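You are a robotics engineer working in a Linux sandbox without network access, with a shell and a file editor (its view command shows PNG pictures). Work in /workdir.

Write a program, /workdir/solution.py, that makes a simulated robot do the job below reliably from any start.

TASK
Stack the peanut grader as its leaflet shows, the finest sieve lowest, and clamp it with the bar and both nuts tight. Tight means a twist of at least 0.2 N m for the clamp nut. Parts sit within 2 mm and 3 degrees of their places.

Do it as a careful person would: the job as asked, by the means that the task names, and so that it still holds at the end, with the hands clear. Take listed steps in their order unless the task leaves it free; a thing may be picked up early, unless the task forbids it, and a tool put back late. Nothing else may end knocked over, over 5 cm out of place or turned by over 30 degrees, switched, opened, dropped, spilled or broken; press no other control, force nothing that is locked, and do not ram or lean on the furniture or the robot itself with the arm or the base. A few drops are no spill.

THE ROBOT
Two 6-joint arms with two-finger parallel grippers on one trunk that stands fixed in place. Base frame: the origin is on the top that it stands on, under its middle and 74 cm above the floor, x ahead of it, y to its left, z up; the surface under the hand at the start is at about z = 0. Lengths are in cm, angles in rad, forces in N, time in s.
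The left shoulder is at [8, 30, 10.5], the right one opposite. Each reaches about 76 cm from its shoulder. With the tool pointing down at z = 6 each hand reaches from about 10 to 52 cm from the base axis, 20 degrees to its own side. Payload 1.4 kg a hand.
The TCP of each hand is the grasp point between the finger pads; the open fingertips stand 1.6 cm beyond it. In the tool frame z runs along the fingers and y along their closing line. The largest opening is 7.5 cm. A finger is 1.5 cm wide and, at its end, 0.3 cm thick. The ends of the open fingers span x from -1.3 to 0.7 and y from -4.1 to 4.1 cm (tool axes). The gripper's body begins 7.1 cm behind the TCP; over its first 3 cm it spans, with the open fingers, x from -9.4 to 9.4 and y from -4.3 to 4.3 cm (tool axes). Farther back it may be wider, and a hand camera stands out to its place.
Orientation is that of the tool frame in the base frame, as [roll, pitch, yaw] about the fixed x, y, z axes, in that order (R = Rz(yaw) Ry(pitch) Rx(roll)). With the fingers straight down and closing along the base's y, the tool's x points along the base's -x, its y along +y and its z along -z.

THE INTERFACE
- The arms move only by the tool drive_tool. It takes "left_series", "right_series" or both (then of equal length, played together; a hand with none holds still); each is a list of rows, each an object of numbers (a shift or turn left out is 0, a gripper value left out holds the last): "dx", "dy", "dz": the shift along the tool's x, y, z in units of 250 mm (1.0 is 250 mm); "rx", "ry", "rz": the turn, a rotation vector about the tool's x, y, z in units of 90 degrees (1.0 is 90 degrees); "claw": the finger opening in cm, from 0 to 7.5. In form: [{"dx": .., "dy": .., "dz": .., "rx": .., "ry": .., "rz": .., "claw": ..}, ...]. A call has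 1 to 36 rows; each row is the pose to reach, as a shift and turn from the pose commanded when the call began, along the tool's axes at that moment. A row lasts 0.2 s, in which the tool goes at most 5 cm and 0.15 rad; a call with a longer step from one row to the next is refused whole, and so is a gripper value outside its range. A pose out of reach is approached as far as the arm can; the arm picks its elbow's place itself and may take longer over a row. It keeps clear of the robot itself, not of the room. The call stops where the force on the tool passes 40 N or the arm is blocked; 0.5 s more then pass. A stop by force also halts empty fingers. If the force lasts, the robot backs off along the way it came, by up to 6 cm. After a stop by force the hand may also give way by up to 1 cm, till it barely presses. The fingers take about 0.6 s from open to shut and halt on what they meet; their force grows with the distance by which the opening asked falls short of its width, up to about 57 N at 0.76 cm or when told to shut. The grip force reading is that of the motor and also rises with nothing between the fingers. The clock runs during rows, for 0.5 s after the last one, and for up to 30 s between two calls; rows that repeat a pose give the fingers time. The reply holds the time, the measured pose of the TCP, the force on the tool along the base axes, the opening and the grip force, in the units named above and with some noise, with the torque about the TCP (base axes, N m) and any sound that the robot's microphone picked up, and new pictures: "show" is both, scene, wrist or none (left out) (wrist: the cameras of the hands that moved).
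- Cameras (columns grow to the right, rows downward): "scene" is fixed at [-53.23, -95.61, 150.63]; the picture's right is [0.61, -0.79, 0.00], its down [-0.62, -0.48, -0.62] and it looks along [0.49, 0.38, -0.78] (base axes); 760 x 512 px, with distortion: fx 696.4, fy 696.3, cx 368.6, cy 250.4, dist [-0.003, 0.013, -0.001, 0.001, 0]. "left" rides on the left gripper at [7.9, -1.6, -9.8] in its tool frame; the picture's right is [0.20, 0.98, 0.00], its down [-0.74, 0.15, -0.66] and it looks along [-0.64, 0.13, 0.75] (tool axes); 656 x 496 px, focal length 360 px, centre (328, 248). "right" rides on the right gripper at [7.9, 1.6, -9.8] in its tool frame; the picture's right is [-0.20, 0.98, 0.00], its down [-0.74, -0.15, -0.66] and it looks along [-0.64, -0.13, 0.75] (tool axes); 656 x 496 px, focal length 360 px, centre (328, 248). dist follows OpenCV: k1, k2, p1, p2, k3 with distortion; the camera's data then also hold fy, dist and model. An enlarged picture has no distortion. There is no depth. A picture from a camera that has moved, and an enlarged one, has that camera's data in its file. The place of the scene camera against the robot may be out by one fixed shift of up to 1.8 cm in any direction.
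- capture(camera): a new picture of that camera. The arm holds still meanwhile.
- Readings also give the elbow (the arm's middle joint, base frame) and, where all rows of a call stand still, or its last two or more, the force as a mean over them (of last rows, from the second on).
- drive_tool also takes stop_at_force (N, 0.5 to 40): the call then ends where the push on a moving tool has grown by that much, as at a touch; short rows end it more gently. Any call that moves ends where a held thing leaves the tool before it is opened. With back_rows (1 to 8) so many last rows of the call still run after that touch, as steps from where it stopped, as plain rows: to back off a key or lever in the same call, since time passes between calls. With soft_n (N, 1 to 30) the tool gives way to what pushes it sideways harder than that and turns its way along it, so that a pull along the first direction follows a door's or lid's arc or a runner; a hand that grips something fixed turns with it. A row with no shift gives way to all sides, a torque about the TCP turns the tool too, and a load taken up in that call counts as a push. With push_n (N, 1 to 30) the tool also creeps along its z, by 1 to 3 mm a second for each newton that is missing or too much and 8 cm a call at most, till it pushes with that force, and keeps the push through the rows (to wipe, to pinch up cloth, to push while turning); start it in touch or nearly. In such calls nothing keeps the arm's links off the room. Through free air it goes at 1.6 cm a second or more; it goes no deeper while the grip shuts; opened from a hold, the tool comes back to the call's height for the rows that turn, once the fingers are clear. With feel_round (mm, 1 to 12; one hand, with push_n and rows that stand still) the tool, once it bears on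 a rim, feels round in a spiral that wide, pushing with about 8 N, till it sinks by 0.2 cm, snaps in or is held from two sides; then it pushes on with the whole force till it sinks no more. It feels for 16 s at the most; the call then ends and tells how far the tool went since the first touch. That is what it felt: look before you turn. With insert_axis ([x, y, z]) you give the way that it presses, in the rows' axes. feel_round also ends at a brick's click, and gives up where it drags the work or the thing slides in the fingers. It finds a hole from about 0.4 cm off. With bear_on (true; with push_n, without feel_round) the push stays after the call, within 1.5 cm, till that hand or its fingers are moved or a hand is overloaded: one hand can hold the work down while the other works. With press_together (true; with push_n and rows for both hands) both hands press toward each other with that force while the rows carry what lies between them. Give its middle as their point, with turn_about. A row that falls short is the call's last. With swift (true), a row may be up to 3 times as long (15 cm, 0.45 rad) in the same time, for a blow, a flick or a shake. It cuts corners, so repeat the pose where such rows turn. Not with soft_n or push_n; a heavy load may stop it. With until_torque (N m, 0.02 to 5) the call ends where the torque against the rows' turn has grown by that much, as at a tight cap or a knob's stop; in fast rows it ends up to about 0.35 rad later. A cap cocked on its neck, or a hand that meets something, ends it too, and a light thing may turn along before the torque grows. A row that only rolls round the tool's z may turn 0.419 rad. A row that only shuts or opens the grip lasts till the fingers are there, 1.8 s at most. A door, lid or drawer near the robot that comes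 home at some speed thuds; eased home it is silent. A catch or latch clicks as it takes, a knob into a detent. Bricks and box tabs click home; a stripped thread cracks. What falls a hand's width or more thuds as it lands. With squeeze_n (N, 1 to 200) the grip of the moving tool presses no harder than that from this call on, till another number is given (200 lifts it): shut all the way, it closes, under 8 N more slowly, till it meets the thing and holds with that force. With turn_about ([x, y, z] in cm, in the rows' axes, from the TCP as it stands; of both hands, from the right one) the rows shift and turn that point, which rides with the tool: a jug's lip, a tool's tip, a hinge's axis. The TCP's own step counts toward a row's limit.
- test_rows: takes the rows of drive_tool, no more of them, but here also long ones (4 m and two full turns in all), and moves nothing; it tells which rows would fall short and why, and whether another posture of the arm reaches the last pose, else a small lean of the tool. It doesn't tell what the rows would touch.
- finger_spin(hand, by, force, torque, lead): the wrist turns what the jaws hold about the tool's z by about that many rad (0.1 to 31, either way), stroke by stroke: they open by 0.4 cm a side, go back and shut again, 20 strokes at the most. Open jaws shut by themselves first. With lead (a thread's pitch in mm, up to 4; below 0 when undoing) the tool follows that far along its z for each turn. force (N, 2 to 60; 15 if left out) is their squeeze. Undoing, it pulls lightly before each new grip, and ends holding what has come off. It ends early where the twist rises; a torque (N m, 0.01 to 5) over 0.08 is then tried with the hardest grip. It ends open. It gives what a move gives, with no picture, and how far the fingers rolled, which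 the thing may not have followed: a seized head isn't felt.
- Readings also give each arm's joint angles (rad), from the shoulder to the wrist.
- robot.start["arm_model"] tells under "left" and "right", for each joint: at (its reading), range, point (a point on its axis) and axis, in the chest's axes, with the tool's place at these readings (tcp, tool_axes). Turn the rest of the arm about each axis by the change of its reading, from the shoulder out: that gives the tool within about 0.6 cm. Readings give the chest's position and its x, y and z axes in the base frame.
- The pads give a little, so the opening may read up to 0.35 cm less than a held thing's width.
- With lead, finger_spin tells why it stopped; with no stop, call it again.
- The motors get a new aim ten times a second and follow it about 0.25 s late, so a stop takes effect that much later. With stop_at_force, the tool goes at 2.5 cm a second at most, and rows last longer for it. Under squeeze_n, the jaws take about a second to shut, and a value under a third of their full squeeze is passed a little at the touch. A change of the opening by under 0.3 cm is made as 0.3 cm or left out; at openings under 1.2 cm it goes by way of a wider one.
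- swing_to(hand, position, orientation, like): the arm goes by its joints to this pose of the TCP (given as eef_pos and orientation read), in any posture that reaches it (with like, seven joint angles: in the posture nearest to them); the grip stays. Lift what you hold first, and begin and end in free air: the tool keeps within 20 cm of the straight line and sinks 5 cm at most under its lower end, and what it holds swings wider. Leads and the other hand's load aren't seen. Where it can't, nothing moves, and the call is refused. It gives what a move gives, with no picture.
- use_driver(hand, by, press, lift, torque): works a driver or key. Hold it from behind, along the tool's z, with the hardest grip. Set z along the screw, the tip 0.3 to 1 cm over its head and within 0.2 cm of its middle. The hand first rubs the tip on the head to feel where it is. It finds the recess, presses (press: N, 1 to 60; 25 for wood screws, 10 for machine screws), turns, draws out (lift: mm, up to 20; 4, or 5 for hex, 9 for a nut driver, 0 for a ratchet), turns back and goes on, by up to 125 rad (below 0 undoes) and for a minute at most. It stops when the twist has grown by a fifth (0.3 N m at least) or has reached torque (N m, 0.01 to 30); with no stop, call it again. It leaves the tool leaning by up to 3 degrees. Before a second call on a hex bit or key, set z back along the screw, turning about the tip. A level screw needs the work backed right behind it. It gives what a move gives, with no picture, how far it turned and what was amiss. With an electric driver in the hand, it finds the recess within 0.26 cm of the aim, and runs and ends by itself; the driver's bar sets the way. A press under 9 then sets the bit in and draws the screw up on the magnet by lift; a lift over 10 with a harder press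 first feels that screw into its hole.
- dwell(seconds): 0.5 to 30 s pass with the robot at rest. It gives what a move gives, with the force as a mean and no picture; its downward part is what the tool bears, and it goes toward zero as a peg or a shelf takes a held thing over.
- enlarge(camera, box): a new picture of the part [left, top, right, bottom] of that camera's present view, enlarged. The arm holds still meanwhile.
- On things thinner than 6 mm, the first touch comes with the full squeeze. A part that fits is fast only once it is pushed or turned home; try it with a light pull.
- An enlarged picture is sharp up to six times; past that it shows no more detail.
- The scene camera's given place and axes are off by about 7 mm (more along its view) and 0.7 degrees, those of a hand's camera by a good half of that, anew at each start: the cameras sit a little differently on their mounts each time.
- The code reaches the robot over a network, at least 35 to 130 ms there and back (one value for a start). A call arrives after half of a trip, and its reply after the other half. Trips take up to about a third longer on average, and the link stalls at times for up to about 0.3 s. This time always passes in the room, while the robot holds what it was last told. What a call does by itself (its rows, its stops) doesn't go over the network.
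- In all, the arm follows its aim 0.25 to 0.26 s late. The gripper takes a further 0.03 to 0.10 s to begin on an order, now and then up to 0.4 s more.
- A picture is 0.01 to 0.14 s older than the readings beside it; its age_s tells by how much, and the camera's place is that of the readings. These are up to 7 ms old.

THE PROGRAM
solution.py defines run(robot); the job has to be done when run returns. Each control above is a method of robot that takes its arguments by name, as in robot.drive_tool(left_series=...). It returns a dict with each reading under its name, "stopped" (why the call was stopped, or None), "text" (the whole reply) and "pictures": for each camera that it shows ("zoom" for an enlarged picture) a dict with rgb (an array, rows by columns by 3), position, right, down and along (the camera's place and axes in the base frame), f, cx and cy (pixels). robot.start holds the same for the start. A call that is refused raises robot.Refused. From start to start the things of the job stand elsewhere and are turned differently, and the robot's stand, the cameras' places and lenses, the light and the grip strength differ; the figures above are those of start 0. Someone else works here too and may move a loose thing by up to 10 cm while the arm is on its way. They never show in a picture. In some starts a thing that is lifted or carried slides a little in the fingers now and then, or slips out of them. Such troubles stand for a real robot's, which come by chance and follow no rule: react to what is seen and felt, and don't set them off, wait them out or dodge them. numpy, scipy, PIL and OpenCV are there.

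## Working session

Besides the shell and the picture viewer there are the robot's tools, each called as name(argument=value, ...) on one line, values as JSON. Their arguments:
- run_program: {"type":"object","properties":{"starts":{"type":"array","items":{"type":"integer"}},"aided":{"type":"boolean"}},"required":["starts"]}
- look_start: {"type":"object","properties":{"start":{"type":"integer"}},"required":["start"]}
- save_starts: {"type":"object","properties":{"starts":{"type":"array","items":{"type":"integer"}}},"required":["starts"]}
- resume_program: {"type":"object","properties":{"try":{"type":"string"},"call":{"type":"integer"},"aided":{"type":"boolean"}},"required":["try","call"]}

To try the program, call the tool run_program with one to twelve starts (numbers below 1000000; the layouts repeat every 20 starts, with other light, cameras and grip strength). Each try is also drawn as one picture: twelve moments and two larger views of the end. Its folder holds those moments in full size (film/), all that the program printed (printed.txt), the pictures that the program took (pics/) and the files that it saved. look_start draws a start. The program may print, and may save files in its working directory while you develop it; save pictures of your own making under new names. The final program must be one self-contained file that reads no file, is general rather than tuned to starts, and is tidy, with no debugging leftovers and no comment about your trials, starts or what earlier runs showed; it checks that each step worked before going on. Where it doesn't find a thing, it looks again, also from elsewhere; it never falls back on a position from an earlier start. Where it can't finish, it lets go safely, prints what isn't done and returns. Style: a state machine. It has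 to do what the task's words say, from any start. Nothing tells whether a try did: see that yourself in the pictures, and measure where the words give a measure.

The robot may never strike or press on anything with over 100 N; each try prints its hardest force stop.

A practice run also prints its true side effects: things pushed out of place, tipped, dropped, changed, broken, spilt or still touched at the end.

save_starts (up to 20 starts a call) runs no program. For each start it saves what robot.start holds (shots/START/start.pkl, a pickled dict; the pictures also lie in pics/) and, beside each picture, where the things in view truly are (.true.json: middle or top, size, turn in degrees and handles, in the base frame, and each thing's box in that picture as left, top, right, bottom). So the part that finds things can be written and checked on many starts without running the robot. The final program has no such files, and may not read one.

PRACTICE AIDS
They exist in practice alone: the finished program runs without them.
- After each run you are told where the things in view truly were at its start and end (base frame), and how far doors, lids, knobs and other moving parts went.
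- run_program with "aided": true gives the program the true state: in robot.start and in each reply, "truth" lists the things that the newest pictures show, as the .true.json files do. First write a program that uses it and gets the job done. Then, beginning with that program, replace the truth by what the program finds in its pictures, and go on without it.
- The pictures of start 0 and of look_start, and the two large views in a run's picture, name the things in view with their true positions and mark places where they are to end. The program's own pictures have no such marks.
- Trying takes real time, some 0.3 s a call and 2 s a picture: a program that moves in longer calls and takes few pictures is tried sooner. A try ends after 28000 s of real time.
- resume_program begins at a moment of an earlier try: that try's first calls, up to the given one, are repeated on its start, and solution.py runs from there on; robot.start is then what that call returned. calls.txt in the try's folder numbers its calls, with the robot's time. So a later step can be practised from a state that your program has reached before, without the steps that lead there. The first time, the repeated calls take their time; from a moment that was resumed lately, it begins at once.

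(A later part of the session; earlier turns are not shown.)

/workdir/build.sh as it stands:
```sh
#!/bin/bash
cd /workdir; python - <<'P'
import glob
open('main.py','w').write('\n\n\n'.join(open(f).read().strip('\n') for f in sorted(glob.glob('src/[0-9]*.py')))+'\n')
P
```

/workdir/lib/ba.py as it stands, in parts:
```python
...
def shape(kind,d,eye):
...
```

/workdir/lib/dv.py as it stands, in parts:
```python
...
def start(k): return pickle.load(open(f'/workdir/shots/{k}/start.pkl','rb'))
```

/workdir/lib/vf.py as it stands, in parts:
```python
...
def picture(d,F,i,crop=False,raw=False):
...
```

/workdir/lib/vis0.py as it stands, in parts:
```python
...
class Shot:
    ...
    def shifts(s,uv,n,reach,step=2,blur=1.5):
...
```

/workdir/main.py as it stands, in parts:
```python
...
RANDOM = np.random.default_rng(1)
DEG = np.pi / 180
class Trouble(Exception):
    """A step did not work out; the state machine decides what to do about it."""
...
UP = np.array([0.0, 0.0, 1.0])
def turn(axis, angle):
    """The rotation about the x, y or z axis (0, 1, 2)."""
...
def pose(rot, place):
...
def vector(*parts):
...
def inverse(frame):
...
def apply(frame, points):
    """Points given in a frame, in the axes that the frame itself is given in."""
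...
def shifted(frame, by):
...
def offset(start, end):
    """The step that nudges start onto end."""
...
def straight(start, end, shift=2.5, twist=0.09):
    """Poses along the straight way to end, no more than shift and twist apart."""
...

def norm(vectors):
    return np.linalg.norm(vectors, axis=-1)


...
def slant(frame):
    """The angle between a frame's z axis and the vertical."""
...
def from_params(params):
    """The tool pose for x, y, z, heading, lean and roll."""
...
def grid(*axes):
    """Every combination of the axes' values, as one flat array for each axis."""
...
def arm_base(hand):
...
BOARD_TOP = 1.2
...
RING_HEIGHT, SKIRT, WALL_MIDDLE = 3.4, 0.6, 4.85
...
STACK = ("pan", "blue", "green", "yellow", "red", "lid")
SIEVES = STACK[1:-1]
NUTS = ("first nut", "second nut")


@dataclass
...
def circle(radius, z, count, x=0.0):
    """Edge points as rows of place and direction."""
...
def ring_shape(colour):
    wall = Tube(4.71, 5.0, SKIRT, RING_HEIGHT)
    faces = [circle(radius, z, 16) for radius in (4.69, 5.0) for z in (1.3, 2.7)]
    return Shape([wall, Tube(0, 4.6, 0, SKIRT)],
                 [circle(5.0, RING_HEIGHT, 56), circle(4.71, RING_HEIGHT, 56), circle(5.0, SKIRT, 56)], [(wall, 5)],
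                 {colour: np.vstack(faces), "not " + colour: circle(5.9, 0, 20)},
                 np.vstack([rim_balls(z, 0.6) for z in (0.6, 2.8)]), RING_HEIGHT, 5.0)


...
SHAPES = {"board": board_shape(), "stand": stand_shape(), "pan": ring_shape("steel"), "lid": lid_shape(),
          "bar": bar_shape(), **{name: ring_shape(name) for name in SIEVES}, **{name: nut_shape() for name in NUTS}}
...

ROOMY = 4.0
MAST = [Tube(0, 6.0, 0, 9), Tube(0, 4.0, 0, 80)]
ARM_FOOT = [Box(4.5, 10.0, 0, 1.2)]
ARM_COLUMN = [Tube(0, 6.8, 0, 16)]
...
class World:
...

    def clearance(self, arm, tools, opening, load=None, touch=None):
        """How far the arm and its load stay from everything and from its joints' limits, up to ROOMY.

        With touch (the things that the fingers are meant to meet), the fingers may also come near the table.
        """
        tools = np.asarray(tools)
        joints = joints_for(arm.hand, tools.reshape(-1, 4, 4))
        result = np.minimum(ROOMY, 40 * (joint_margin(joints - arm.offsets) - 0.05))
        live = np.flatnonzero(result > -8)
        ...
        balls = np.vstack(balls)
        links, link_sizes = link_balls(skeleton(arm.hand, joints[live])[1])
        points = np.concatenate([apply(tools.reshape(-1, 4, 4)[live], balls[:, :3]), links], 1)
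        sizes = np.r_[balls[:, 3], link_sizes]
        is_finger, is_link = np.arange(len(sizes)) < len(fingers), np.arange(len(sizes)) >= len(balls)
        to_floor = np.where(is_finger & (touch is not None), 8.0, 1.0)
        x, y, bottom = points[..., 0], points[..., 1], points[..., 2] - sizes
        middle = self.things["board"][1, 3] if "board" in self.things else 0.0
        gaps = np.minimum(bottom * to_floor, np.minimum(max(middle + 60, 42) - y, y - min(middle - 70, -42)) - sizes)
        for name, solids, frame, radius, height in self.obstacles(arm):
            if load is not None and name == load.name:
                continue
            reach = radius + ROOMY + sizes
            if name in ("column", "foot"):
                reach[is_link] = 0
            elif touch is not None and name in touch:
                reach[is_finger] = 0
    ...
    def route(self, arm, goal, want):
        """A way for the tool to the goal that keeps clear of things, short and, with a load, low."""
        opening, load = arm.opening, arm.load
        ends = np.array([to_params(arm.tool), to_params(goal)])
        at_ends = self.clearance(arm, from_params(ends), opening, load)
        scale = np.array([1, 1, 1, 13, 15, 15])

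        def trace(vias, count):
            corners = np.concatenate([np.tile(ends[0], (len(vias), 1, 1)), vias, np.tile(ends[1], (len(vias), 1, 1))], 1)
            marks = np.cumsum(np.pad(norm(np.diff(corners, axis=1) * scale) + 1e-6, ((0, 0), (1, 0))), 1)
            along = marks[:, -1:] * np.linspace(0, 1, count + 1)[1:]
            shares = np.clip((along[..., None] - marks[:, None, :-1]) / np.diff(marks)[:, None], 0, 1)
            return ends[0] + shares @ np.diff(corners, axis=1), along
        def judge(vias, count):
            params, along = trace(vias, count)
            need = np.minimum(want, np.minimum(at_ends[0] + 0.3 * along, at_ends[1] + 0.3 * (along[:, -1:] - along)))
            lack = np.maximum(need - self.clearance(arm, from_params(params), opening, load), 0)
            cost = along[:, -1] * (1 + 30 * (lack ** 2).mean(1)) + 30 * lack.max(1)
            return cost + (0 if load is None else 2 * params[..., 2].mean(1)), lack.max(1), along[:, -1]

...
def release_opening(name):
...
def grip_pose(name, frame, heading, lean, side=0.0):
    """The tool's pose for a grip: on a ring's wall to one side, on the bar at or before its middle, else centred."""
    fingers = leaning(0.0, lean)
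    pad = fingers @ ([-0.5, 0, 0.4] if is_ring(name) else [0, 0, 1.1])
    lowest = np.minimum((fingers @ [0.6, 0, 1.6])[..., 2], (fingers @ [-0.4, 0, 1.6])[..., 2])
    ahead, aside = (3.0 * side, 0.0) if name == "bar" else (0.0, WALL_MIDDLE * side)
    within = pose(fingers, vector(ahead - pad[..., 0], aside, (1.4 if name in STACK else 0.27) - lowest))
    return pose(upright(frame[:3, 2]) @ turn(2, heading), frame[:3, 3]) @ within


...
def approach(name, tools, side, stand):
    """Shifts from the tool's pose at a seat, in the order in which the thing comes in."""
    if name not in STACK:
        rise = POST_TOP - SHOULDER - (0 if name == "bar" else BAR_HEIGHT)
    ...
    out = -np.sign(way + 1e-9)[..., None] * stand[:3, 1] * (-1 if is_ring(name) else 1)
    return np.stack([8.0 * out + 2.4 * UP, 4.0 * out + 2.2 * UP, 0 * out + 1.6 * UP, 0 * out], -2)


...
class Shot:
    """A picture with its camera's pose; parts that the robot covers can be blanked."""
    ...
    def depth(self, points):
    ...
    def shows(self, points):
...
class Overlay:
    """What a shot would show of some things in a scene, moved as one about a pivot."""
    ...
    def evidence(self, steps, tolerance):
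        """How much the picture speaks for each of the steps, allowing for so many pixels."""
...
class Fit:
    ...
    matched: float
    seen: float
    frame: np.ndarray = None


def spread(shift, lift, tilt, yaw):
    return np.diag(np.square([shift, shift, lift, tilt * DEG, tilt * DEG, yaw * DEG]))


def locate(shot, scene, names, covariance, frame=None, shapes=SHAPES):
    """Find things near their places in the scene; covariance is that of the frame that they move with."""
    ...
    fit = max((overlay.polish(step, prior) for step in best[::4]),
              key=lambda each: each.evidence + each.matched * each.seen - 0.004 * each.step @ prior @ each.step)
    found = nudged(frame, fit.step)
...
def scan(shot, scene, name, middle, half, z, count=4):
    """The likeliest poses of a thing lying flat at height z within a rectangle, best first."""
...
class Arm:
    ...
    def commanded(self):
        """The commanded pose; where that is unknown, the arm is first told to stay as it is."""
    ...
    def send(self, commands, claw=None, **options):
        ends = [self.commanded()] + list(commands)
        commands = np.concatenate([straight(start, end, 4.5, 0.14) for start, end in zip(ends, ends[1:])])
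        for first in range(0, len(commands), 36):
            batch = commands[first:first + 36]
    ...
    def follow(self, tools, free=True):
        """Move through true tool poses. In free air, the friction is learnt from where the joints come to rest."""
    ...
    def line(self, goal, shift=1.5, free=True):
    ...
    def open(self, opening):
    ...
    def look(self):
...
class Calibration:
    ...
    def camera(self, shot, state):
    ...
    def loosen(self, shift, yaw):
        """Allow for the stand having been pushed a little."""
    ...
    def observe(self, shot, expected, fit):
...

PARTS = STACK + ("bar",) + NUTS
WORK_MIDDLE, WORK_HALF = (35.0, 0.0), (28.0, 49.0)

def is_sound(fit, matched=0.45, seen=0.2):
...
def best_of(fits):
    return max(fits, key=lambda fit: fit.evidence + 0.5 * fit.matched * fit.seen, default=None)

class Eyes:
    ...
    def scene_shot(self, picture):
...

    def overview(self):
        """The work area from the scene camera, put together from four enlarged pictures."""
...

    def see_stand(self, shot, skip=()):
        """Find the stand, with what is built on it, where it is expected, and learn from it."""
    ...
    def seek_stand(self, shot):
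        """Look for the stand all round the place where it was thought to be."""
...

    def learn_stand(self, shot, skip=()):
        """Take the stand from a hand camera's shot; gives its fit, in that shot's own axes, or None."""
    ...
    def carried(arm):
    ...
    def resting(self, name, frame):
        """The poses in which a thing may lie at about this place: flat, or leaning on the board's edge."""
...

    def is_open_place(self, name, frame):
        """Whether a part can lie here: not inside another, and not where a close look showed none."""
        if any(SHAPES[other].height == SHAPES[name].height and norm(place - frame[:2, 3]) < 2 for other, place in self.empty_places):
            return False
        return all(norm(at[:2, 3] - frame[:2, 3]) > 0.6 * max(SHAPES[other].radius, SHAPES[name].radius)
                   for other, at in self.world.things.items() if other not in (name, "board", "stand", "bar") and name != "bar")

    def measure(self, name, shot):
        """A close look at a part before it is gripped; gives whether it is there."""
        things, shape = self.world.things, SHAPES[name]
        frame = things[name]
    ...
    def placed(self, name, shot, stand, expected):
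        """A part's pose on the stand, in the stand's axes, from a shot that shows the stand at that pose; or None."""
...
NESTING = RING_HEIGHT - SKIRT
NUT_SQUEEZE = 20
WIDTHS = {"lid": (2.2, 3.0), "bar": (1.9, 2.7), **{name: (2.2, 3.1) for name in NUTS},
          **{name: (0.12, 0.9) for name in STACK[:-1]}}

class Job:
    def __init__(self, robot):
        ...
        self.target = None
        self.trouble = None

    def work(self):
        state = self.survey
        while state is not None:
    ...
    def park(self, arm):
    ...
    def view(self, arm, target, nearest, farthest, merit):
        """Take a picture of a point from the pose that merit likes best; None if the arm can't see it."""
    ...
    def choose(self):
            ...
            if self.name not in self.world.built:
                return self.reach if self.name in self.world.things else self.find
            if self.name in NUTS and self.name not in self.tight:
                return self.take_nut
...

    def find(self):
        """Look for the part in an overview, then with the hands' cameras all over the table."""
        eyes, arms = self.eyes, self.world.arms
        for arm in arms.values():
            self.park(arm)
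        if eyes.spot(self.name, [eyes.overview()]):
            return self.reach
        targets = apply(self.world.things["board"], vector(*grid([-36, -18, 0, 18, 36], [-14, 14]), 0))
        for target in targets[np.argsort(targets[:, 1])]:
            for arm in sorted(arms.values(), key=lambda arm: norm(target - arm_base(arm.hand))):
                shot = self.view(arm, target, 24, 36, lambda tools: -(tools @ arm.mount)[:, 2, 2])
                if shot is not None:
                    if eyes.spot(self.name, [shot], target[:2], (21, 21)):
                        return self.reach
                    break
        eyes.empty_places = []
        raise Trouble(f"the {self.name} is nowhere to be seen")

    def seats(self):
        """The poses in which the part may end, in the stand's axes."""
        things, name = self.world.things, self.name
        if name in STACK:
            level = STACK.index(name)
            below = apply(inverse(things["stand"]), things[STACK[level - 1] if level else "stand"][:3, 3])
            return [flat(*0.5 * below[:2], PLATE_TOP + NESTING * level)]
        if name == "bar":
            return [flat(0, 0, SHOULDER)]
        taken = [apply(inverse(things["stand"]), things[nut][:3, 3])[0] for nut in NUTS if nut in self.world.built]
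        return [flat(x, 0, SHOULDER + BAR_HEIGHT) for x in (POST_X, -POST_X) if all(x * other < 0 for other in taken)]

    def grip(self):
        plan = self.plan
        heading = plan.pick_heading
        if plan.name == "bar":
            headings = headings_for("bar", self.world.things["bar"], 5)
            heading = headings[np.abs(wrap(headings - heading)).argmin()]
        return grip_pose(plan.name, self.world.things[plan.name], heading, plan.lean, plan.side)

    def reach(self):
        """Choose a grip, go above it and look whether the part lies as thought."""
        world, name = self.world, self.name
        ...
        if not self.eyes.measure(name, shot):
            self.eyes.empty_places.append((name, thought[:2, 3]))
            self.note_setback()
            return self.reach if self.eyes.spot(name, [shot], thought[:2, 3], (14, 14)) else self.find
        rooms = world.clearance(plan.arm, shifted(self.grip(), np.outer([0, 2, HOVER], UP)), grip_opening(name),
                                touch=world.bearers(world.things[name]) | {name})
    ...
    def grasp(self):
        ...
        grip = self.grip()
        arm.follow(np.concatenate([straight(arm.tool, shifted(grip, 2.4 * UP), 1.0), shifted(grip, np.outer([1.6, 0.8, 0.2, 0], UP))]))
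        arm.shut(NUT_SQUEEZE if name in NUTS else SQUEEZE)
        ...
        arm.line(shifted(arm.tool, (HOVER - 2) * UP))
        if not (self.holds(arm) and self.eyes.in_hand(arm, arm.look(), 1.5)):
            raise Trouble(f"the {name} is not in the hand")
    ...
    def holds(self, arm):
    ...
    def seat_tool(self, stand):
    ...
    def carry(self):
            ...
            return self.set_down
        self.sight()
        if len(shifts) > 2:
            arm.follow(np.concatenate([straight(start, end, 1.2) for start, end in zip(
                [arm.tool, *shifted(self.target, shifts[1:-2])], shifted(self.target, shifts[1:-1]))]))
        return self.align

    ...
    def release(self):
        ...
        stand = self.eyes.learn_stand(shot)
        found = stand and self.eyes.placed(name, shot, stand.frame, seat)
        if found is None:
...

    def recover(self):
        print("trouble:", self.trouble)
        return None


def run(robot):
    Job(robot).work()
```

View /workdir/view/a.png

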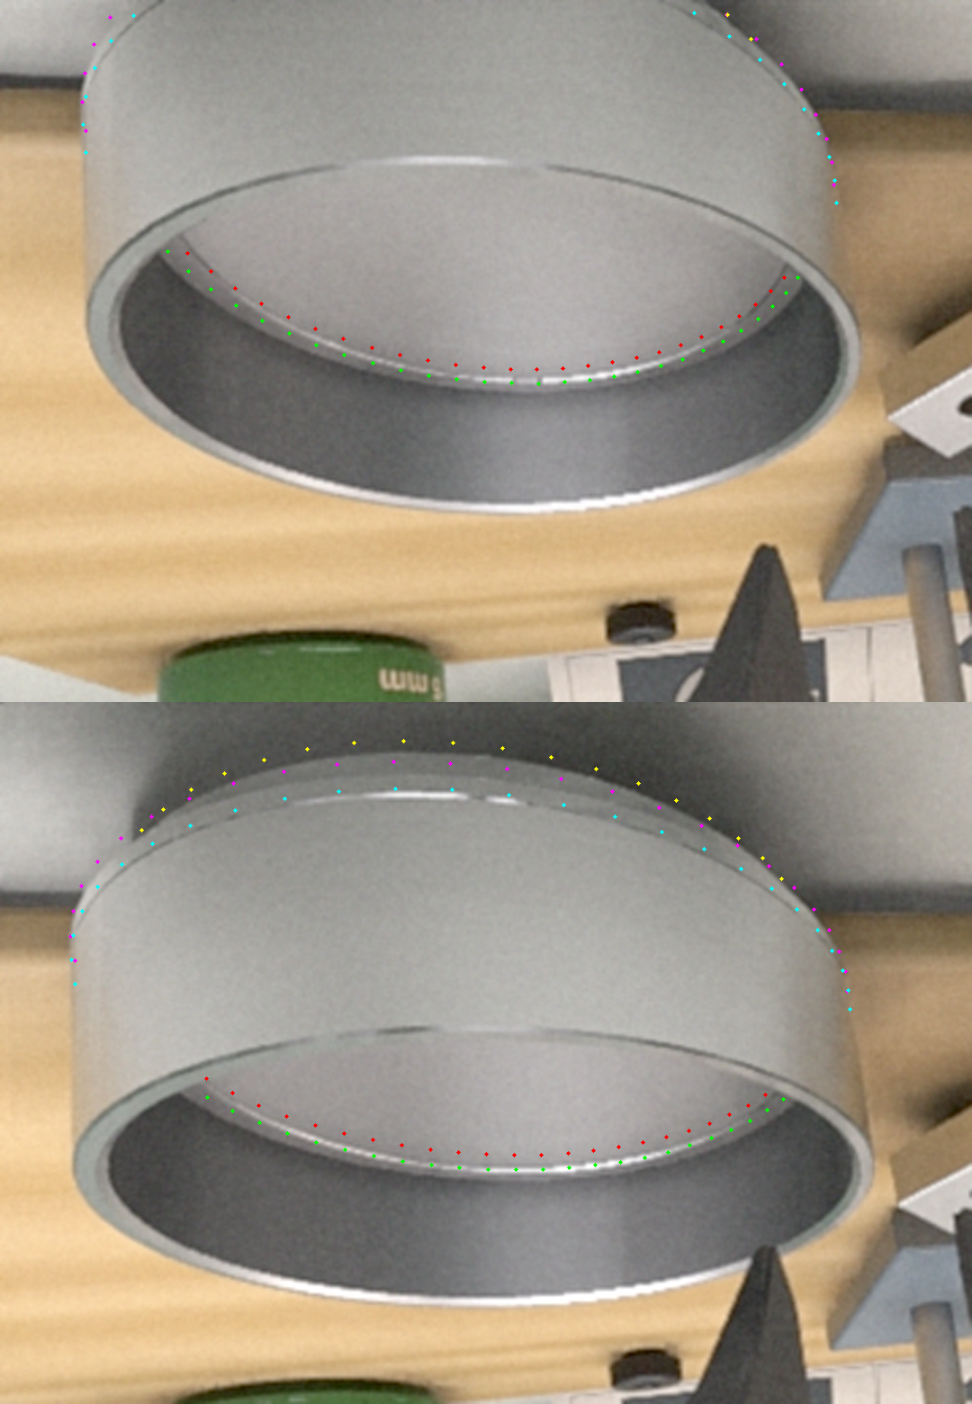

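```bash
cd /workdir; cat > lib/ed.py <<'E'
def sub(path,*pairs):
    p='/workdir/src/'+path+'.py'; s=open(p).read()
    for a,b in zip(pairs[::2],pairs[1::2]):
        assert s.count(a)==1,(path,s.count(a),a[:70]); s=s.replace(a,b)
    open(p,'w').write(s)
def method(path,name,text):
    """replace a def (method or function) by text"""
    import re
    p='/workdir/src/'+path+'.py'; s=open(p).read()
    m=re.search(r'^( *)def '+name+r'\(',s,re.M); assert m,name
    ind=len(m.group(1)); lines=s[m.start():].split('\n'); n=1
    while n<len(lines) and (not lines[n].strip() or len(lines[n])-len(lines[n].lstrip())>ind): n+=1
    while not lines[n-1].strip(): n-=1
    open(p,'w').write(s[:m.start()]+text.strip('\n')+'\n'+'\n'.join(lines[n:]))
E
PYTHONPATH=lib python - <<'E'
from ed import *
sub('20_shapes',"circle(5.0, SKIRT, 56)], [(wall, 5)],","circle(5.0, SKIRT, 56), circle(4.71, 0.95, 40)], [(wall, 6)],")
sub('50_vision',"key=lambda each: each.evidence + each.matched * each.seen - 0.004 * each.step @ prior @ each.step)","key=lambda each: each.merit - 0.004 * each.step @ prior @ each.step)",
"    frame: np.ndarray = None\n","""    frame: np.ndarray = None

    @property
    def merit(self):
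        return self.evidence + 1.5 * self.matched * self.seen
""")
sub('70_eyes',"key=lambda fit: fit.evidence + 0.5 * fit.matched * fit.seen","key=lambda fit: fit.merit")
method('70_eyes','overview','''
    def overview(self, count=2):
        """The work area from the scene camera, put together from count by count enlarged pictures."""
        whole = self.robot.start["pictures"]["scene"]
        size = np.array(whole["rgb"].shape[1::-1])
        corners = np.column_stack(grid([6, 62], self.middle()[1] + np.array([-50, 50]), [0, 5]))
        pixels = np.clip(Shot(whole, self.scene_camera, self.scene_gains).pixels(corners), 0, size)
        span = size * np.clip((np.ptp(pixels, axis=0) / size).max(), 0.4, 1)
        first, tile = np.clip((pixels.min(0) + pixels.max(0) - span) / 2, 0, size - span), span / count
        tiles = [[self.robot.enlarge(camera="scene", box=np.r_[corner, corner + tile].tolist())["pictures"]["zoom"]
                  for corner in (first + tile * [column, row] for column in range(count))] for row in range(count)]
        rgb = np.vstack([np.hstack([picture["rgb"] for picture in row]) for row in tiles])
        return self.scene_shot(tiles[0][0] | {"rgb": rgb})
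''')
method('70_eyes','spot','''
    def search(self, name, shots, middle=None, half=WORK_HALF):
        """The best fit of a loose part in some shots, or None."""
        others = {other: frame for other, frame in self.world.things.items() if other != name}
        middle = (WORK_MIDDLE[0], self.middle()[1]) if middle is None else middle
        fits = []
        for shot in shots:
            eye = shot.camera[:3, 3]
            for guess in scan(shot, others, name, middle, half, 1.0, 3):
                for frame in self.resting(name, guess):
                    slide = (guess[:3, 3] - eye) * (frame[2, 3] - guess[2, 3]) / (guess[2, 3] - eye[2])
                    doubt = spread(0.2 + 0.1 * SHAPES[name].radius, 0.2, 1 + 3 * (slant(frame) > 0), 0.01 if SHAPES[name].round else 4)
                    fits.append(locate(shot, others | {name: shifted(frame, slide * [1, 1, 0])}, [name], doubt))
        return best_of(fit for fit in fits if is_sound(fit, 0.3, 0.3) and self.is_open_place(name, fit.frame))

    def spot(self, name, shots, middle=None, half=WORK_HALF):
        """Search shots for a loose part and note its place; gives whether it was found."""
        self.world.things.pop(name, None)
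        fit = self.search(name, shots, middle, half)
        if fit is not None:
            self.world.things[name] = fit.frame
        return fit is not None

    def review(self, shot):
        """Follow up loose parts that the shot no longer shows in their places; gives whether any had moved."""
        things, moved = self.world.things, False
        for name in PARTS:
            if name in self.world.built or name not in things or things[name][2, 3] > 2 * BOARD_TOP:
                continue
            old = locate(shot, things, [name], spread(0.7, 0.3, 1, 0.01 if SHAPES[name].round else 3))
            if old.seen > 0.5 and not is_sound(old, 0.6):
                new = self.search(name, [shot], things[name][:2, 3], (14, 14))
                if new is not None and is_sound(new, 0.6) and new.merit > old.merit + 0.6:
                    things[name], moved = new.frame, True
        return moved
''')
method('70_eyes','in_hand','''
    def in_hand(self, arm, shot):
        """Measure how the load lies in the fingers; gives whether it was seen there."""
        name = arm.load.name
        tool = shot.camera @ inverse(arm.mount)
        frame = tool @ arm.load.frame
        grip = pose(frame[:3, :3], apply(tool, np.array([0, 0, 0.8])))
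        axes = np.kron(np.eye(2), tool[:3, :3])
        fits = []
        for scale in (1, 3, 4, 5, 6, 7):
            slack = np.array([0.15, 0.03, 0.15, 0.5 * DEG, 1.8 * DEG, 0.5 * DEG]) * scale + [0, 0.07, 0, 0.5 * DEG, 0, 0.5 * DEG]
            fits.append(locate(shot, self.world.things | {name: frame}, [name], axes @ np.diag(slack ** 2) @ axes.T, grip))
            if is_sound(fits[-1], 0.7):
                break
        fit = best_of(fits)
        if is_sound(fit):
            arm.load.frame = inverse(tool) @ fit.frame @ inverse(grip) @ frame
        return is_sound(fit)
''')
method('70_eyes','learn_stand','''
    def learn_stand(self, shot, seek=True):
        """Take the stand from a hand camera's shot; gives its pose as that shot shows it, or None."""
        fit = self.see_stand(shot) or (self.seek_stand(shot) if seek else None)
        if fit is None:
            return None
        arm, mount = shot.arm, shot.arm.mount
        self.calibration.observe(shot, self.calibration.stand, fit)
        if arm.load is not None:
            arm.load.frame = arm.mount @ inverse(mount) @ arm.load.frame
        old, shot.camera = shot.camera, self.calibration.camera(shot, self.calibration.state)
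        return shot.camera @ inverse(old) @ fit.frame
''')
method('70_eyes','see_stand','''
    def see_stand(self, shot):
        """Find the stand, with what is built on it, where it is expected."""
        doubt = 2 * self.calibration.doubt(shot) + spread(0.1, 0.05, 0.2, 0.4)
        fit = locate(shot, self.world.things | self.carried(shot.arm), ["stand"] + self.world.built, doubt)
        return fit if is_sound(fit, seen=0.1) else None
''')
sub('30_world',"def clearance(self, arm, tools, opening, load=None, touch=None):","def clearance(self, arm, tools, opening, load=None, touch=None, floor=0.0):",
"np.minimum(bottom * to_floor,","np.minimum((bottom - floor) * to_floor,",
"at_ends = self.clearance(arm, from_params(ends), opening, load)","floor = CLUTTER + 0.8 - want\n        at_ends = self.clearance(arm, from_params(ends), opening, load, floor=floor)",
"self.clearance(arm, from_params(params), opening, load), 0)","self.clearance(arm, from_params(params), opening, load, floor=floor), 0)",
"ROOMY = 4.0\n","ROOMY = 4.0\nCLUTTER = BOARD_TOP + RING_HEIGHT\n")
sub('40_plans',"(1.4 if name in STACK else 0.27)","(1.25 if name in STACK else 0.27)")
method('80_job','sight','''
    def sight(self, sure=True):
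        """Measure load and stand in one picture; gives the step from the load to its goal."""
        arm = self.plan.arm
        shot = arm.look()
        if not (self.holds(arm) and self.eyes.in_hand(arm, shot)):
            raise Trouble(f"the {self.name} is not in the hand")
        stand = self.eyes.learn_stand(shot, sure)
        if stand is None and sure:
            raise Trouble("the stand is out of sight")
        self.target = self.seat_tool(self.world.things["stand"] if stand is None else stand)
        return offset(arm.tool @ arm.load.frame, self.target @ arm.load.frame)
''')
sub('80_job','''        self.sight()
        if len(shifts) > 2:
            arm.follow(np.concatenate([straight(start, end, 1.2) for start, end in zip(
                [arm.tool, *shifted(self.target, shifts[1:-2])], shifted(self.target, shifts[1:-1]))]))
''','''        for index in range(1, len(shifts) - 1):
            if norm(self.sight(sure=False)[:3] + shifts[index - 1]) > 0.5:
                arm.line(shifted(self.target, shifts[index - 1]), 1.0)
            arm.line(shifted(self.target, shifts[index]), 1.2)
''',"self.eyes.in_hand(arm, arm.look(), 1.5)","self.eyes.in_hand(arm, arm.look())",
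"found = stand and self.eyes.placed(name, shot, stand.frame, seat)","found = None if stand is None else self.eyes.placed(name, shot, stand, seat)",
'''        rooms = world.clearance(plan.arm''','''        self.eyes.review(shot)
        rooms = world.clearance(plan.arm''',
'''                return self.reach if self.name in self.world.things else self.find
''','''                self.eyes.review(self.eyes.overview(1))
                return self.reach if self.name in self.world.things else self.find
''')
E
./build.sh; python -c "import main"
```

```text
(no output)
```

run_program(starts=[4], aided=true)

```text
start 4: the program ran to its end; ended at 104 s after 47 calls; force stops 0; side effects: none; picture: runs/015_start4/film.png
truly, at the start (base frame, cm): grader stand middle [37.0, 0.0, 11.4], turned -90.0 degrees; catch pan middle [20.8, -17.5, 2.9], turned 94.0 degrees; blue sieve middle [51.4, 30.0, 2.9], turned -151.0 degrees; green sieve middle [49.5, -29.6, 2.9], turned -153.0 degrees; yellow sieve middle [21.8, 16.5, 2.9], turned 165.0 degrees; red sieve middle [36.0, 28.2, 2.9], turned -167.0 degrees; grader lid middle [26.7, -35.6, 2.6], turned 82.0 degrees; clamp bar middle [19.8, -4.2, 1.8], turned -43.0 degrees; clamp nut middle [21.9, 30.2, 1.9], turned 135.0 degrees; clamp nut middle [46.2, -16.4, 1.9], turned 38.0 degrees; peanut grader board middle [37.0, 0.0, 0.6], turned -90.0 degrees; peanut grader leaflet middle [64.2, 0.0, 13.3], turned -90.0 degrees
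truly, at the end (base frame, cm): grader stand middle [37.0, 0.0, 11.4], turned -90.0 degrees; catch pan middle [32.4, -0.3, 4.7], turned 146.0 degrees; blue sieve middle [51.4, 30.0, 2.9], turned -151.0 degrees; green sieve middle [49.5, -29.6, 2.9], turned -153.0 degrees; yellow sieve middle [21.8, 16.5, 2.9], turned 165.0 degrees; red sieve middle [36.0, 28.2, 2.9], turned -167.0 degrees; grader lid middle [26.7, -35.6, 2.6], turned 82.0 degrees; clamp bar middle [19.8, -4.2, 1.8], turned -43.0 degrees; clamp nut middle [21.9, 30.2, 1.9], turned 135.0 degrees; clamp nut middle [46.2, -16.4, 1.9], turned 38.0 degrees; peanut grader board middle [37.0, 0.0, 0.6], turned -90.0 degrees; peanut grader leaflet middle [64.2, 0.0, 13.3], turned -90.0 degrees
[47] carry: the right hand was stopped (stopped in row 6 (right hand): the held thing left the tool; the commanded pose is now the measured one)
trouble: the right hand was stopped (stopped in row 6 (right hand): the held thing left the tool; the commanded pose is now the measured one)
built 0 tight 0 setbacks {} calls 47 t 103.7 cpu 22
```

```bash
cd /workdir; grep -A80 "^reach" runs/015_start4/log.txt | cut -c1-200; python lib/vf.py 015 $(grep -A80 "^grasp" runs/015_start4/log.txt | grep -o " s[0-9]* " | uniq | tail -4)
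```

```text
reach pan [34] t=68 cpu=19
    plan pan right lean 40 side 1.0 pick 20 place 70 final True goal [37.43  0.08  2.6 ]
        fit 354 s17 pan ev 1.07 m 0.74 seen 0.95 step [-0.25  0.17  0.17] [-1.17  0.61  0.  ]
        fit 355 s17 pan ev 1.06 m 0.73 seen 0.95 step [-0.27  0.17 -0.14] [-0.3   0.34  0.  ]
        fit 356 s17 pan ev 1.07 m 0.74 seen 0.95 step [-0.25  0.17  0.11] [-0.25 11.62  0.  ]
        fit 357 s17 pan ev 1.06 m 0.73 seen 0.95 step [-0.01 -0.    0.01] [-0.09  0.04  0.  ]
        fit 358 s17 blue ev 1.41 m 0.78 seen 1.00 step [-0.05  0.1  -0.22] [-0.7   0.32  0.  ]
        fit 359 s17 green ev 1.60 m 0.89 seen 1.00 step [-0.01  0.28  0.15] [-0.53  0.65 -0.  ]
        fit 360 s17 yellow ev 0.10 m 0.88 seen 0.05 step [-0.    0.33  0.2 ] [-0.23 -0.3  -0.  ]
        fit 361 s17 red ev 0.84 m 0.89 seen 0.49 step [-0.35 -0.07 -0.13] [-0.52  0.67  0.  ]
        fit 362 s17 lid ev -1.00 m 0.00 seen 0.00 step [ 0.42  1.43 -0.02] [0.19 0.3  0.  ]
        fit 363 s17 bar ev 1.43 m 0.90 seen 0.69 step [ 0.17  0.22 -0.02] [ 1.44 -1.15  1.02]
        fit 364 s17 first nut ev 1.36 m 0.56 seen 1.00 step [ 0.69  0.11 -0.1 ] [-0.01 -0.6   0.  ]
        fit 365 s17 first nut ev 0.23 m 0.80 seen 0.17 step [-0.35  0.12 -0.36] [-0.07  0.23  0.  ]
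        fit 366 s17 first nut ev -1.00 m 0.00 seen 0.00 step [-0.81  0.   -0.77] [-0.35 -0.02  0.  ]
        fit 367 s17 second nut ev -1.00 m 0.00 seen 0.00 step [0. 0. 0.] [0. 0. 0.]
grasp pan [37] t=87 cpu=21
        fit 368 s18 pan ev 0.98 m 0.75 seen 0.95 step [-0.01 -0.03  0.04] [-0.03  0.04  0.  ]
        fit 369 s18 pan ev 0.99 m 0.69 seen 0.95 step [ 0.03 -0.06 -0.07] [-0.63 -0.22 -0.  ]
        fit 370 s18 pan ev 1.00 m 0.71 seen 0.95 step [ 0.04 -0.06  0.18] [-0.59 10.93 -0.  ]
    shut [42] 0.34
        fit 371 s19 pan ev 1.14 m 0.82 seen 0.75 step [-0.14 -0.12 -0.15] [ 0.89 -2.28 -0.68]
carry pan [44] t=97 cpu=21
        fit 372 s20 pan ev 0.91 m 0.79 seen 0.75 step [0.09 0.04 0.01] [-0.01  0.16  0.25]
        fit 373 s20 stand ev 0.16 m 0.77 seen 0.09 step [ 0.14 -0.13  0.31] [ 0.49 -0.38 -0.46]
    sight [46] [ 8.34  0.21 -2.29] [ 0.37 -0.71 -0.34] load [ 1.48 -4.98  2.69] F [-4.9, -4.7, -3.2] TRUE [ 0.3  -8.8   3.55] tilt 0
      [47 drive_tool] stopped in row 6 (right hand): the held thing left the tool; the commanded pose is now the measured one stopped in row 6 (right hand): the held thing left the tool; the commanded
  TROUBLE the right hand was stopped (stopped in row 6 (right hand): the held thing left the tool; the commanded pose is now the measured one)
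recover pan [47] t=104 cpu=22
```

View /workdir/view/a.png

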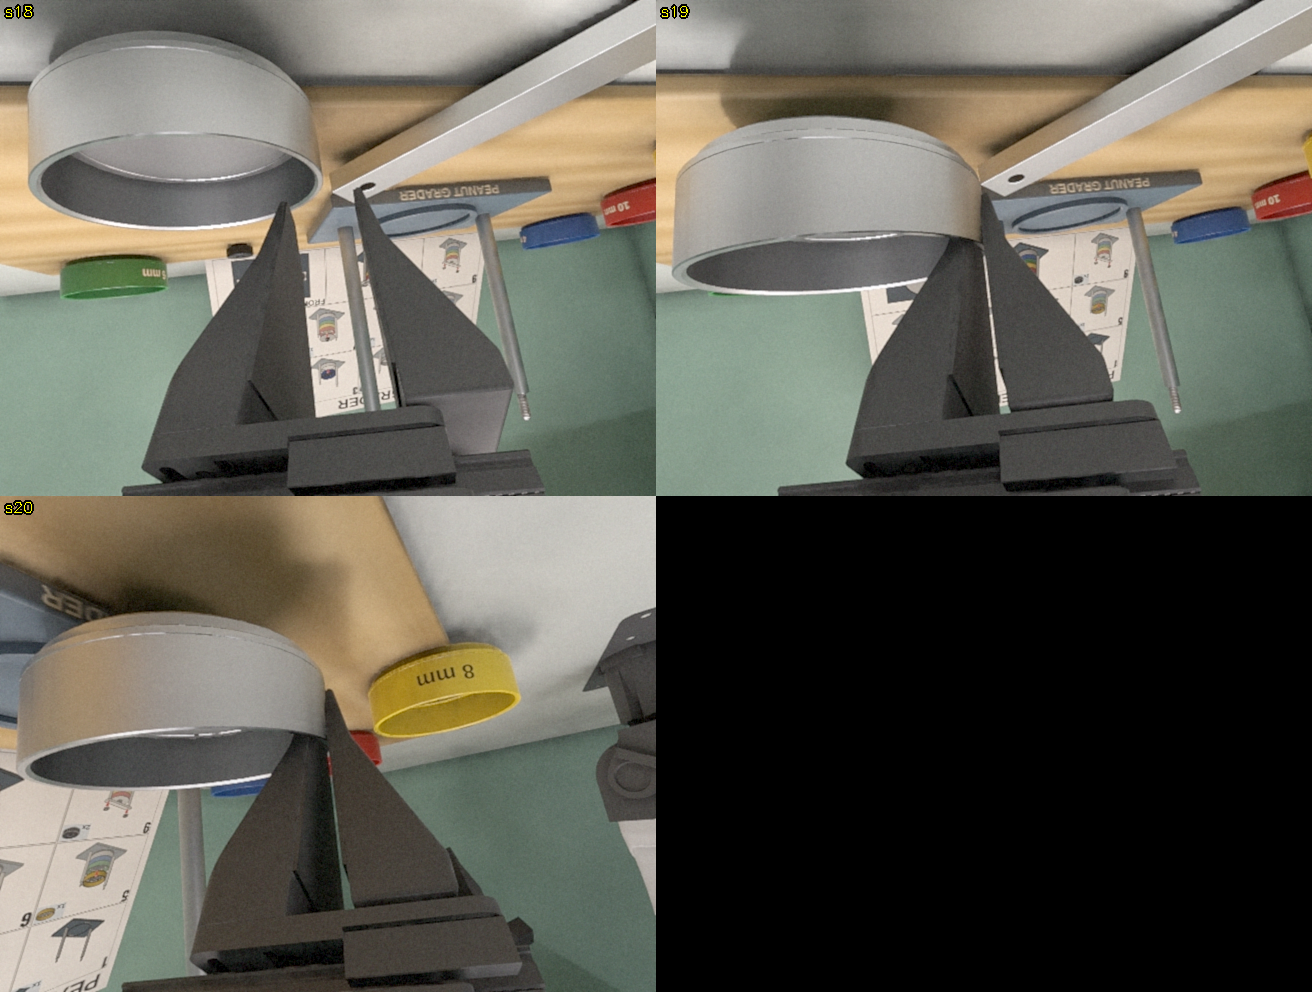

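```bash
cd /workdir; PYTHONPATH=lib python - <<'E'
from ed import *
method('50_vision','scan','''
def attitudes(name, tumbled=False):
    """The orientations in which to look for a thing: upright, or also leaning, on its side and upside down."""
    if name == "board":
        return turn(2, np.arange(80, 101, 2.5) * DEG)
    if not SHAPES[name].round:
        yaws, rolls = grid(np.arange(-90, 90, 7.5) * DEG, [0, np.pi / 2] if tumbled else [0])
        return turn(2, yaws) @ turn(0, rolls)
    rings = ((0, 1), (18, 6), (45, 8), (90, 12), (160, 6), (180, 1)) if tumbled else ((0, 1),)
    return np.concatenate([turn(2, np.arange(count) * 2 * np.pi / count) @ turn(1, tilt * DEG) for tilt, count in rings])


def centre_of(name, frame):
    return apply(frame, SHAPES[name].height / 2 * UP)


def scan(shot, scene, name, middle, half, z, count=4, tumbled=False):
    """The likeliest poses of a thing that lies at height z within a rectangle, best first."""
    shape = SHAPES[name]
    pace = min(1.0, 0.3 * shape.radius) * (2 if name == "board" else 1)
    cell = 14.0
    across = np.arange(pace / 2 - cell / 2, cell / 2, pace)
    steps = np.zeros((len(across) ** 2, 6))
    steps[:, :2] = np.column_stack(grid(across, across))
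    hits = []
    counts = np.ceil(2 * np.asarray(half) / cell)
    for x, y in zip(*grid(*(centre + cell * (np.arange(n) - (n - 1) / 2) for centre, n in zip(middle, counts)))):
        place = np.array([x, y, z])
        rays = shot.camera[:3, 3] - place - steps[:, :3]
        usable = (rays[:, 2] > 0.36 * norm(rays)) | (name == "stand")
        for other, at in scene.items():
            if other in PARTS and other != name and SHAPES[other].round and shape.round and at[2, 3] < 3 and not tumbled:
                usable &= norm(place[:2] + steps[:, :2] - at[:2, 3]) > 0.6 * (SHAPES[other].radius + shape.radius)
        if name != "board" and not (shot.shows(place + steps[:, :3]) & usable).any():
            continue
        tolerance = max(2.0, 0.8 * pace * shot.focal / max(shot.depth(place), 12))
        for rot in attitudes(name, tumbled):
            sag = (shape.radius if shape.round else 0) * norm(rot[:2, 2]) + shape.height * max(0, -rot[2, 2])
            frame = pose(rot, place + sag * UP)
            scores = np.where(usable, Overlay(shot, {name: frame}, [name], place).evidence(steps, tolerance), -9)
            hits += [(scores[index], shifted(frame, steps[index, :3])) for index in np.argsort(-scores)[:3] if scores[index] > -9]
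    poses = []
    for _, frame in sorted(hits, key=lambda hit: -hit[0])[:300]:
        if len(poses) < count and all(norm(offset(frame, kept) * [1, 1, 0, 7, 7, 7]) > 2.5 for kept in poses):
            poses.append(frame)
    return poses
''')
sub('70_eyes','PARTS = STACK + ("bar",) + NUTS\n','')
sub('20_shapes','NUTS = ("first nut", "second nut")\n','NUTS = ("first nut", "second nut")\nPARTS = STACK + ("bar",) + NUTS\n')
sub('70_eyes','''    def review(self''','''    def tumbled(self, name, shot, middle, half, heights=(1.0,)):
        """The best fit of a part that may lie in any way, or None."""
        others = {other: frame for other, frame in self.world.things.items() if other != name}
        size = SHAPES[name].radius
        fits = []
        for z in heights:
            for frame in scan(shot, others, name, middle, half, z, 10, tumbled=True):
                for doubt in (spread(0.2 * size, 0.2 * size, 10, 10), spread(0.07 * size, 0.07 * size, 4, 4)):
                    pivot = pose(frame[:3, :3], centre_of(name, frame))
                    fit = locate(shot, others | {name: frame}, [name], doubt, pivot)
                    fit.frame = frame = fit.frame @ inverse(pivot) @ frame
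                fits.append(fit)
        return best_of(fit for fit in fits if is_sound(fit, 0.5, 0.3) and self.is_open_place(name, fit.frame))

    def review(self''')
method('70_eyes','is_open_place','''
    def is_open_place(self, name, frame):
        """Whether a part can lie here: not in the place of another, and not where a close look showed none."""
        shape, centre = SHAPES[name], centre_of(name, frame)
        if any(SHAPES[other].height == shape.height and norm(place - centre) < 2 for other, place in self.empty_places):
            return False
        return centre[2] > -1 and all(norm(centre_of(other, at) - centre) > min(2.2, 0.45 * shape.radius + 0.9)
                                      for other, at in self.world.things.items()
                                      if other in PARTS and other != name and SHAPES[other].radius == shape.radius)
''')
sub('40_plans',"np.stack([8.0 * out + 2.4 * UP, 4.0 * out + 2.2 * UP, 0 * out + 1.6 * UP, 0 * out], -2)",
 "np.stack([11.5 * out + 2.4 * UP, 7.5 * out + 2.4 * UP, 3.5 * out + 2.2 * UP, 0 * out + 1.6 * UP, 0 * out], -2)")
sub('80_job','''        for index in range(1, len(shifts) - 1):
            if norm(self.sight(sure=False)[:3] + shifts[index - 1]) > 0.5:
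                arm.line(shifted(self.target, shifts[index - 1]), 1.0)
            arm.line(shifted(self.target, shifts[index]), 1.2)
''','''        self.sight(sure=False)
        if len(shifts) > 2:
            arm.follow(through(arm.tool, shifted(self.target, shifts[:-1]), 2.0))
''',"arm.follow(np.concatenate([straight(arm.tool, shifted(grip, 2.4 * UP), 1.0), shifted(grip, np.outer([1.6, 0.8, 0.2, 0], UP))]))",
"arm.follow(through(arm.tool, shifted(grip, np.outer([2.4, 0.3, 0], UP)), 0.8))",
"self.eyes.empty_places.append((name, thought[:2, 3]))","self.eyes.empty_places.append((name, centre_of(name, thought)))",
"        self.trouble = None\n","        self.trouble = None\n        self.last_seen = None\n        self.arc = None\n")
sub('10_geometry','''def norm(vectors)''','''def through(start, corners, shift, twist=0.09):
    """Poses along straight ways from corner to corner."""
    return np.concatenate([straight(first, second, shift, twist) for first, second in zip([start, *corners], corners)])


def norm(vectors)''')
sub('60_arm','''        ends = [self.commanded()] + list(commands)
        commands = np.concatenate([straight(start, end, 4.5, 0.14) for start, end in zip(ends, ends[1:])])
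''','''        commands = through(self.commanded(), commands, 4.5, 0.14)
''')
method('80_job','find','''
    def find(self):
        """Look for the part where it was last, then in an overview, then with the hands' cameras everywhere."""
        eyes, name = self.eyes, self.name
        self.world.things.pop(name, None)
        place, self.last_seen = self.last_seen, None
        if place is not None and self.examine(place):
            return self.reach
        for arm in self.world.arms.values():
            self.park(arm)
        overview = eyes.overview()
        eyes.review(overview)
        flat_fit = eyes.search(name, [overview])
        if flat_fit is not None and is_sound(flat_fit, 0.6):
            self.world.things[name] = flat_fit.frame
            return self.reach
        fits = [eyes.tumbled(name, overview, (WORK_MIDDLE[0], eyes.middle()[1]), WORK_HALF), flat_fit]
        sweep = apply(self.world.things["board"], vector(*grid([-36, -18, 0, 18, 36], [-15, 15]), 0))
        for target in [fit.frame[:3, 3] for fit in fits if fit is not None] + list(sweep[np.argsort(sweep[:, 1])]):
            if self.examine(target):
                return self.reach
        eyes.empty_places = []
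        raise Trouble(f"the {name} is nowhere to be seen")

    def examine(self, place):
        """Look down on a place with a hand's camera; gives whether the part was found about there."""
        world, name = self.world, self.name
        heights = [1.0, 3.0]
        if norm(place[:2] - world.things["stand"][:2, 3]) < 10 and world.built:
            heights.append(world.things[world.built[-1]][2, 3] + 2.5)
        target = np.r_[place[:2], 0.4 * heights[-1]]
        for arm in sorted(world.arms.values(), key=lambda arm: norm(target - arm_base(arm.hand))):
            shot = self.view(arm, target, 22, 32, lambda tools: -(tools @ arm.mount)[:, 2, 2] + RANDOM.uniform(0, 0.15, len(tools)))
            if shot is not None:
                fit = self.eyes.tumbled(name, shot, place[:2], (21, 21), heights)
                if fit is not None:
                    world.things[name] = fit.frame
                    return True
        return False
''')
method('80_job','recover','''
    def recover(self):
        """After a trouble, go on with what is still held, or clear the hands and look for the part anew."""
        self.troubles += 1
        if self.troubles > MOST_TROUBLES:
            return None
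        if not self.calibrated:
            return self.calibrate if "stand" in self.world.things else self.survey
        self.eyes.calibration.loosen(0.3, 2 * DEG)
        for arm in self.world.arms.values():
            if arm.load is not None and self.holds(arm) and self.eyes.in_hand(arm, arm.look()):
                self.rise(arm)
                return self.carry
            if arm.load is not None:
                self.last_seen, arm.load = (arm.tool @ arm.load.frame)[:3, 3], None
                arm.open(release_opening(self.name))
                self.rise(arm)
                return self.find
        if self.plan is not None:
            self.plan.arm.open(release_opening(self.plan.name))
            self.rise(self.plan.arm)
        if self.name not in self.world.built and self.name in self.world.things:
            self.last_seen = self.world.things.pop(self.name)[:3, 3]
        return self.choose

    def rise(self, arm):
        """Lift the hand by as much as there is room for."""
        tools = shifted(arm.tool, np.outer(np.arange(0, 4.1, 0.5), UP))
        rooms = self.world.clearance(arm, tools, arm.opening, arm.load)
        count = np.argmin(np.r_[rooms >= min(rooms[0] - 0.3, 0.5), False])
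        arm.follow(tools[:count:2], free=False)
''')
sub('80_job',"        self.last_seen = None\n        self.arc","        self.troubles = 0\n        self.last_seen = None\n        self.arc","NUT_SQUEEZE = 20\n","NUT_SQUEEZE = 20\nMOST_TROUBLES = 6\n")
E
./build.sh; python -c "import main"
```

```text
(no output)
```

run_program(starts=[4], aided=true)

```text
start 4: the program ran to its end; ended at 406 s after 265 calls; force stops 0; side effects: grader pan is still touched; picture: runs/016_start4/film.png
truly, at the start (base frame, cm): grader stand middle [37.0, 0.0, 11.4], turned -90.0 degrees; catch pan middle [20.8, -17.5, 2.9], turned 94.0 degrees; blue sieve middle [51.4, 30.0, 2.9], turned -151.0 degrees; green sieve middle [49.5, -29.6, 2.9], turned -153.0 degrees; yellow sieve middle [21.8, 16.5, 2.9], turned 165.0 degrees; red sieve middle [36.0, 28.2, 2.9], turned -167.0 degrees; grader lid middle [26.7, -35.6, 2.6], turned 82.0 degrees; clamp bar middle [19.8, -4.2, 1.8], turned -43.0 degrees; clamp nut middle [21.9, 30.2, 1.9], turned 135.0 degrees; clamp nut middle [46.2, -16.4, 1.9], turned 38.0 degrees; peanut grader board middle [37.0, 0.0, 0.6], turned -90.0 degrees; peanut grader leaflet middle [64.2, 0.0, 13.3], turned -90.0 degrees
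truly, at the end (base frame, cm): grader stand middle [37.0, 0.0, 11.4], turned -90.0 degrees; catch pan middle [36.4, 0.7, 5.0], turned 120.0 degrees; blue sieve middle [51.4, 30.0, 2.9], turned -151.0 degrees; green sieve middle [49.5, -29.6, 2.9], turned -153.0 degrees; yellow sieve middle [21.8, 16.5, 2.9], turned 165.0 degrees; red sieve middle [36.0, 28.2, 2.9], turned -167.0 degrees; grader lid middle [26.7, -35.6, 2.6], turned 82.0 degrees; clamp bar middle [19.8, -4.2, 1.8], turned -43.0 degrees; clamp nut middle [21.9, 30.2, 1.9], turned 134.0 degrees; clamp nut middle [46.2, -16.4, 1.9], turned 38.0 degrees; peanut grader board middle [37.0, 0.0, 0.6], turned -90.0 degrees; peanut grader leaflet middle [64.2, 0.0, 13.3], turned -90.0 degrees
[201] align: the pan is not in the hand
[207] reach: no grip reaches the pan
[211] reach: no grip reaches the pan
[247] align: the stand is out of sight
[253] align: the stand is out of sight
[259] align: the stand is out of sight
[265] align: the stand is out of sight
built 0 tight 0 setbacks {'pan': 7} calls 265 t 405.8 cpu 50
```

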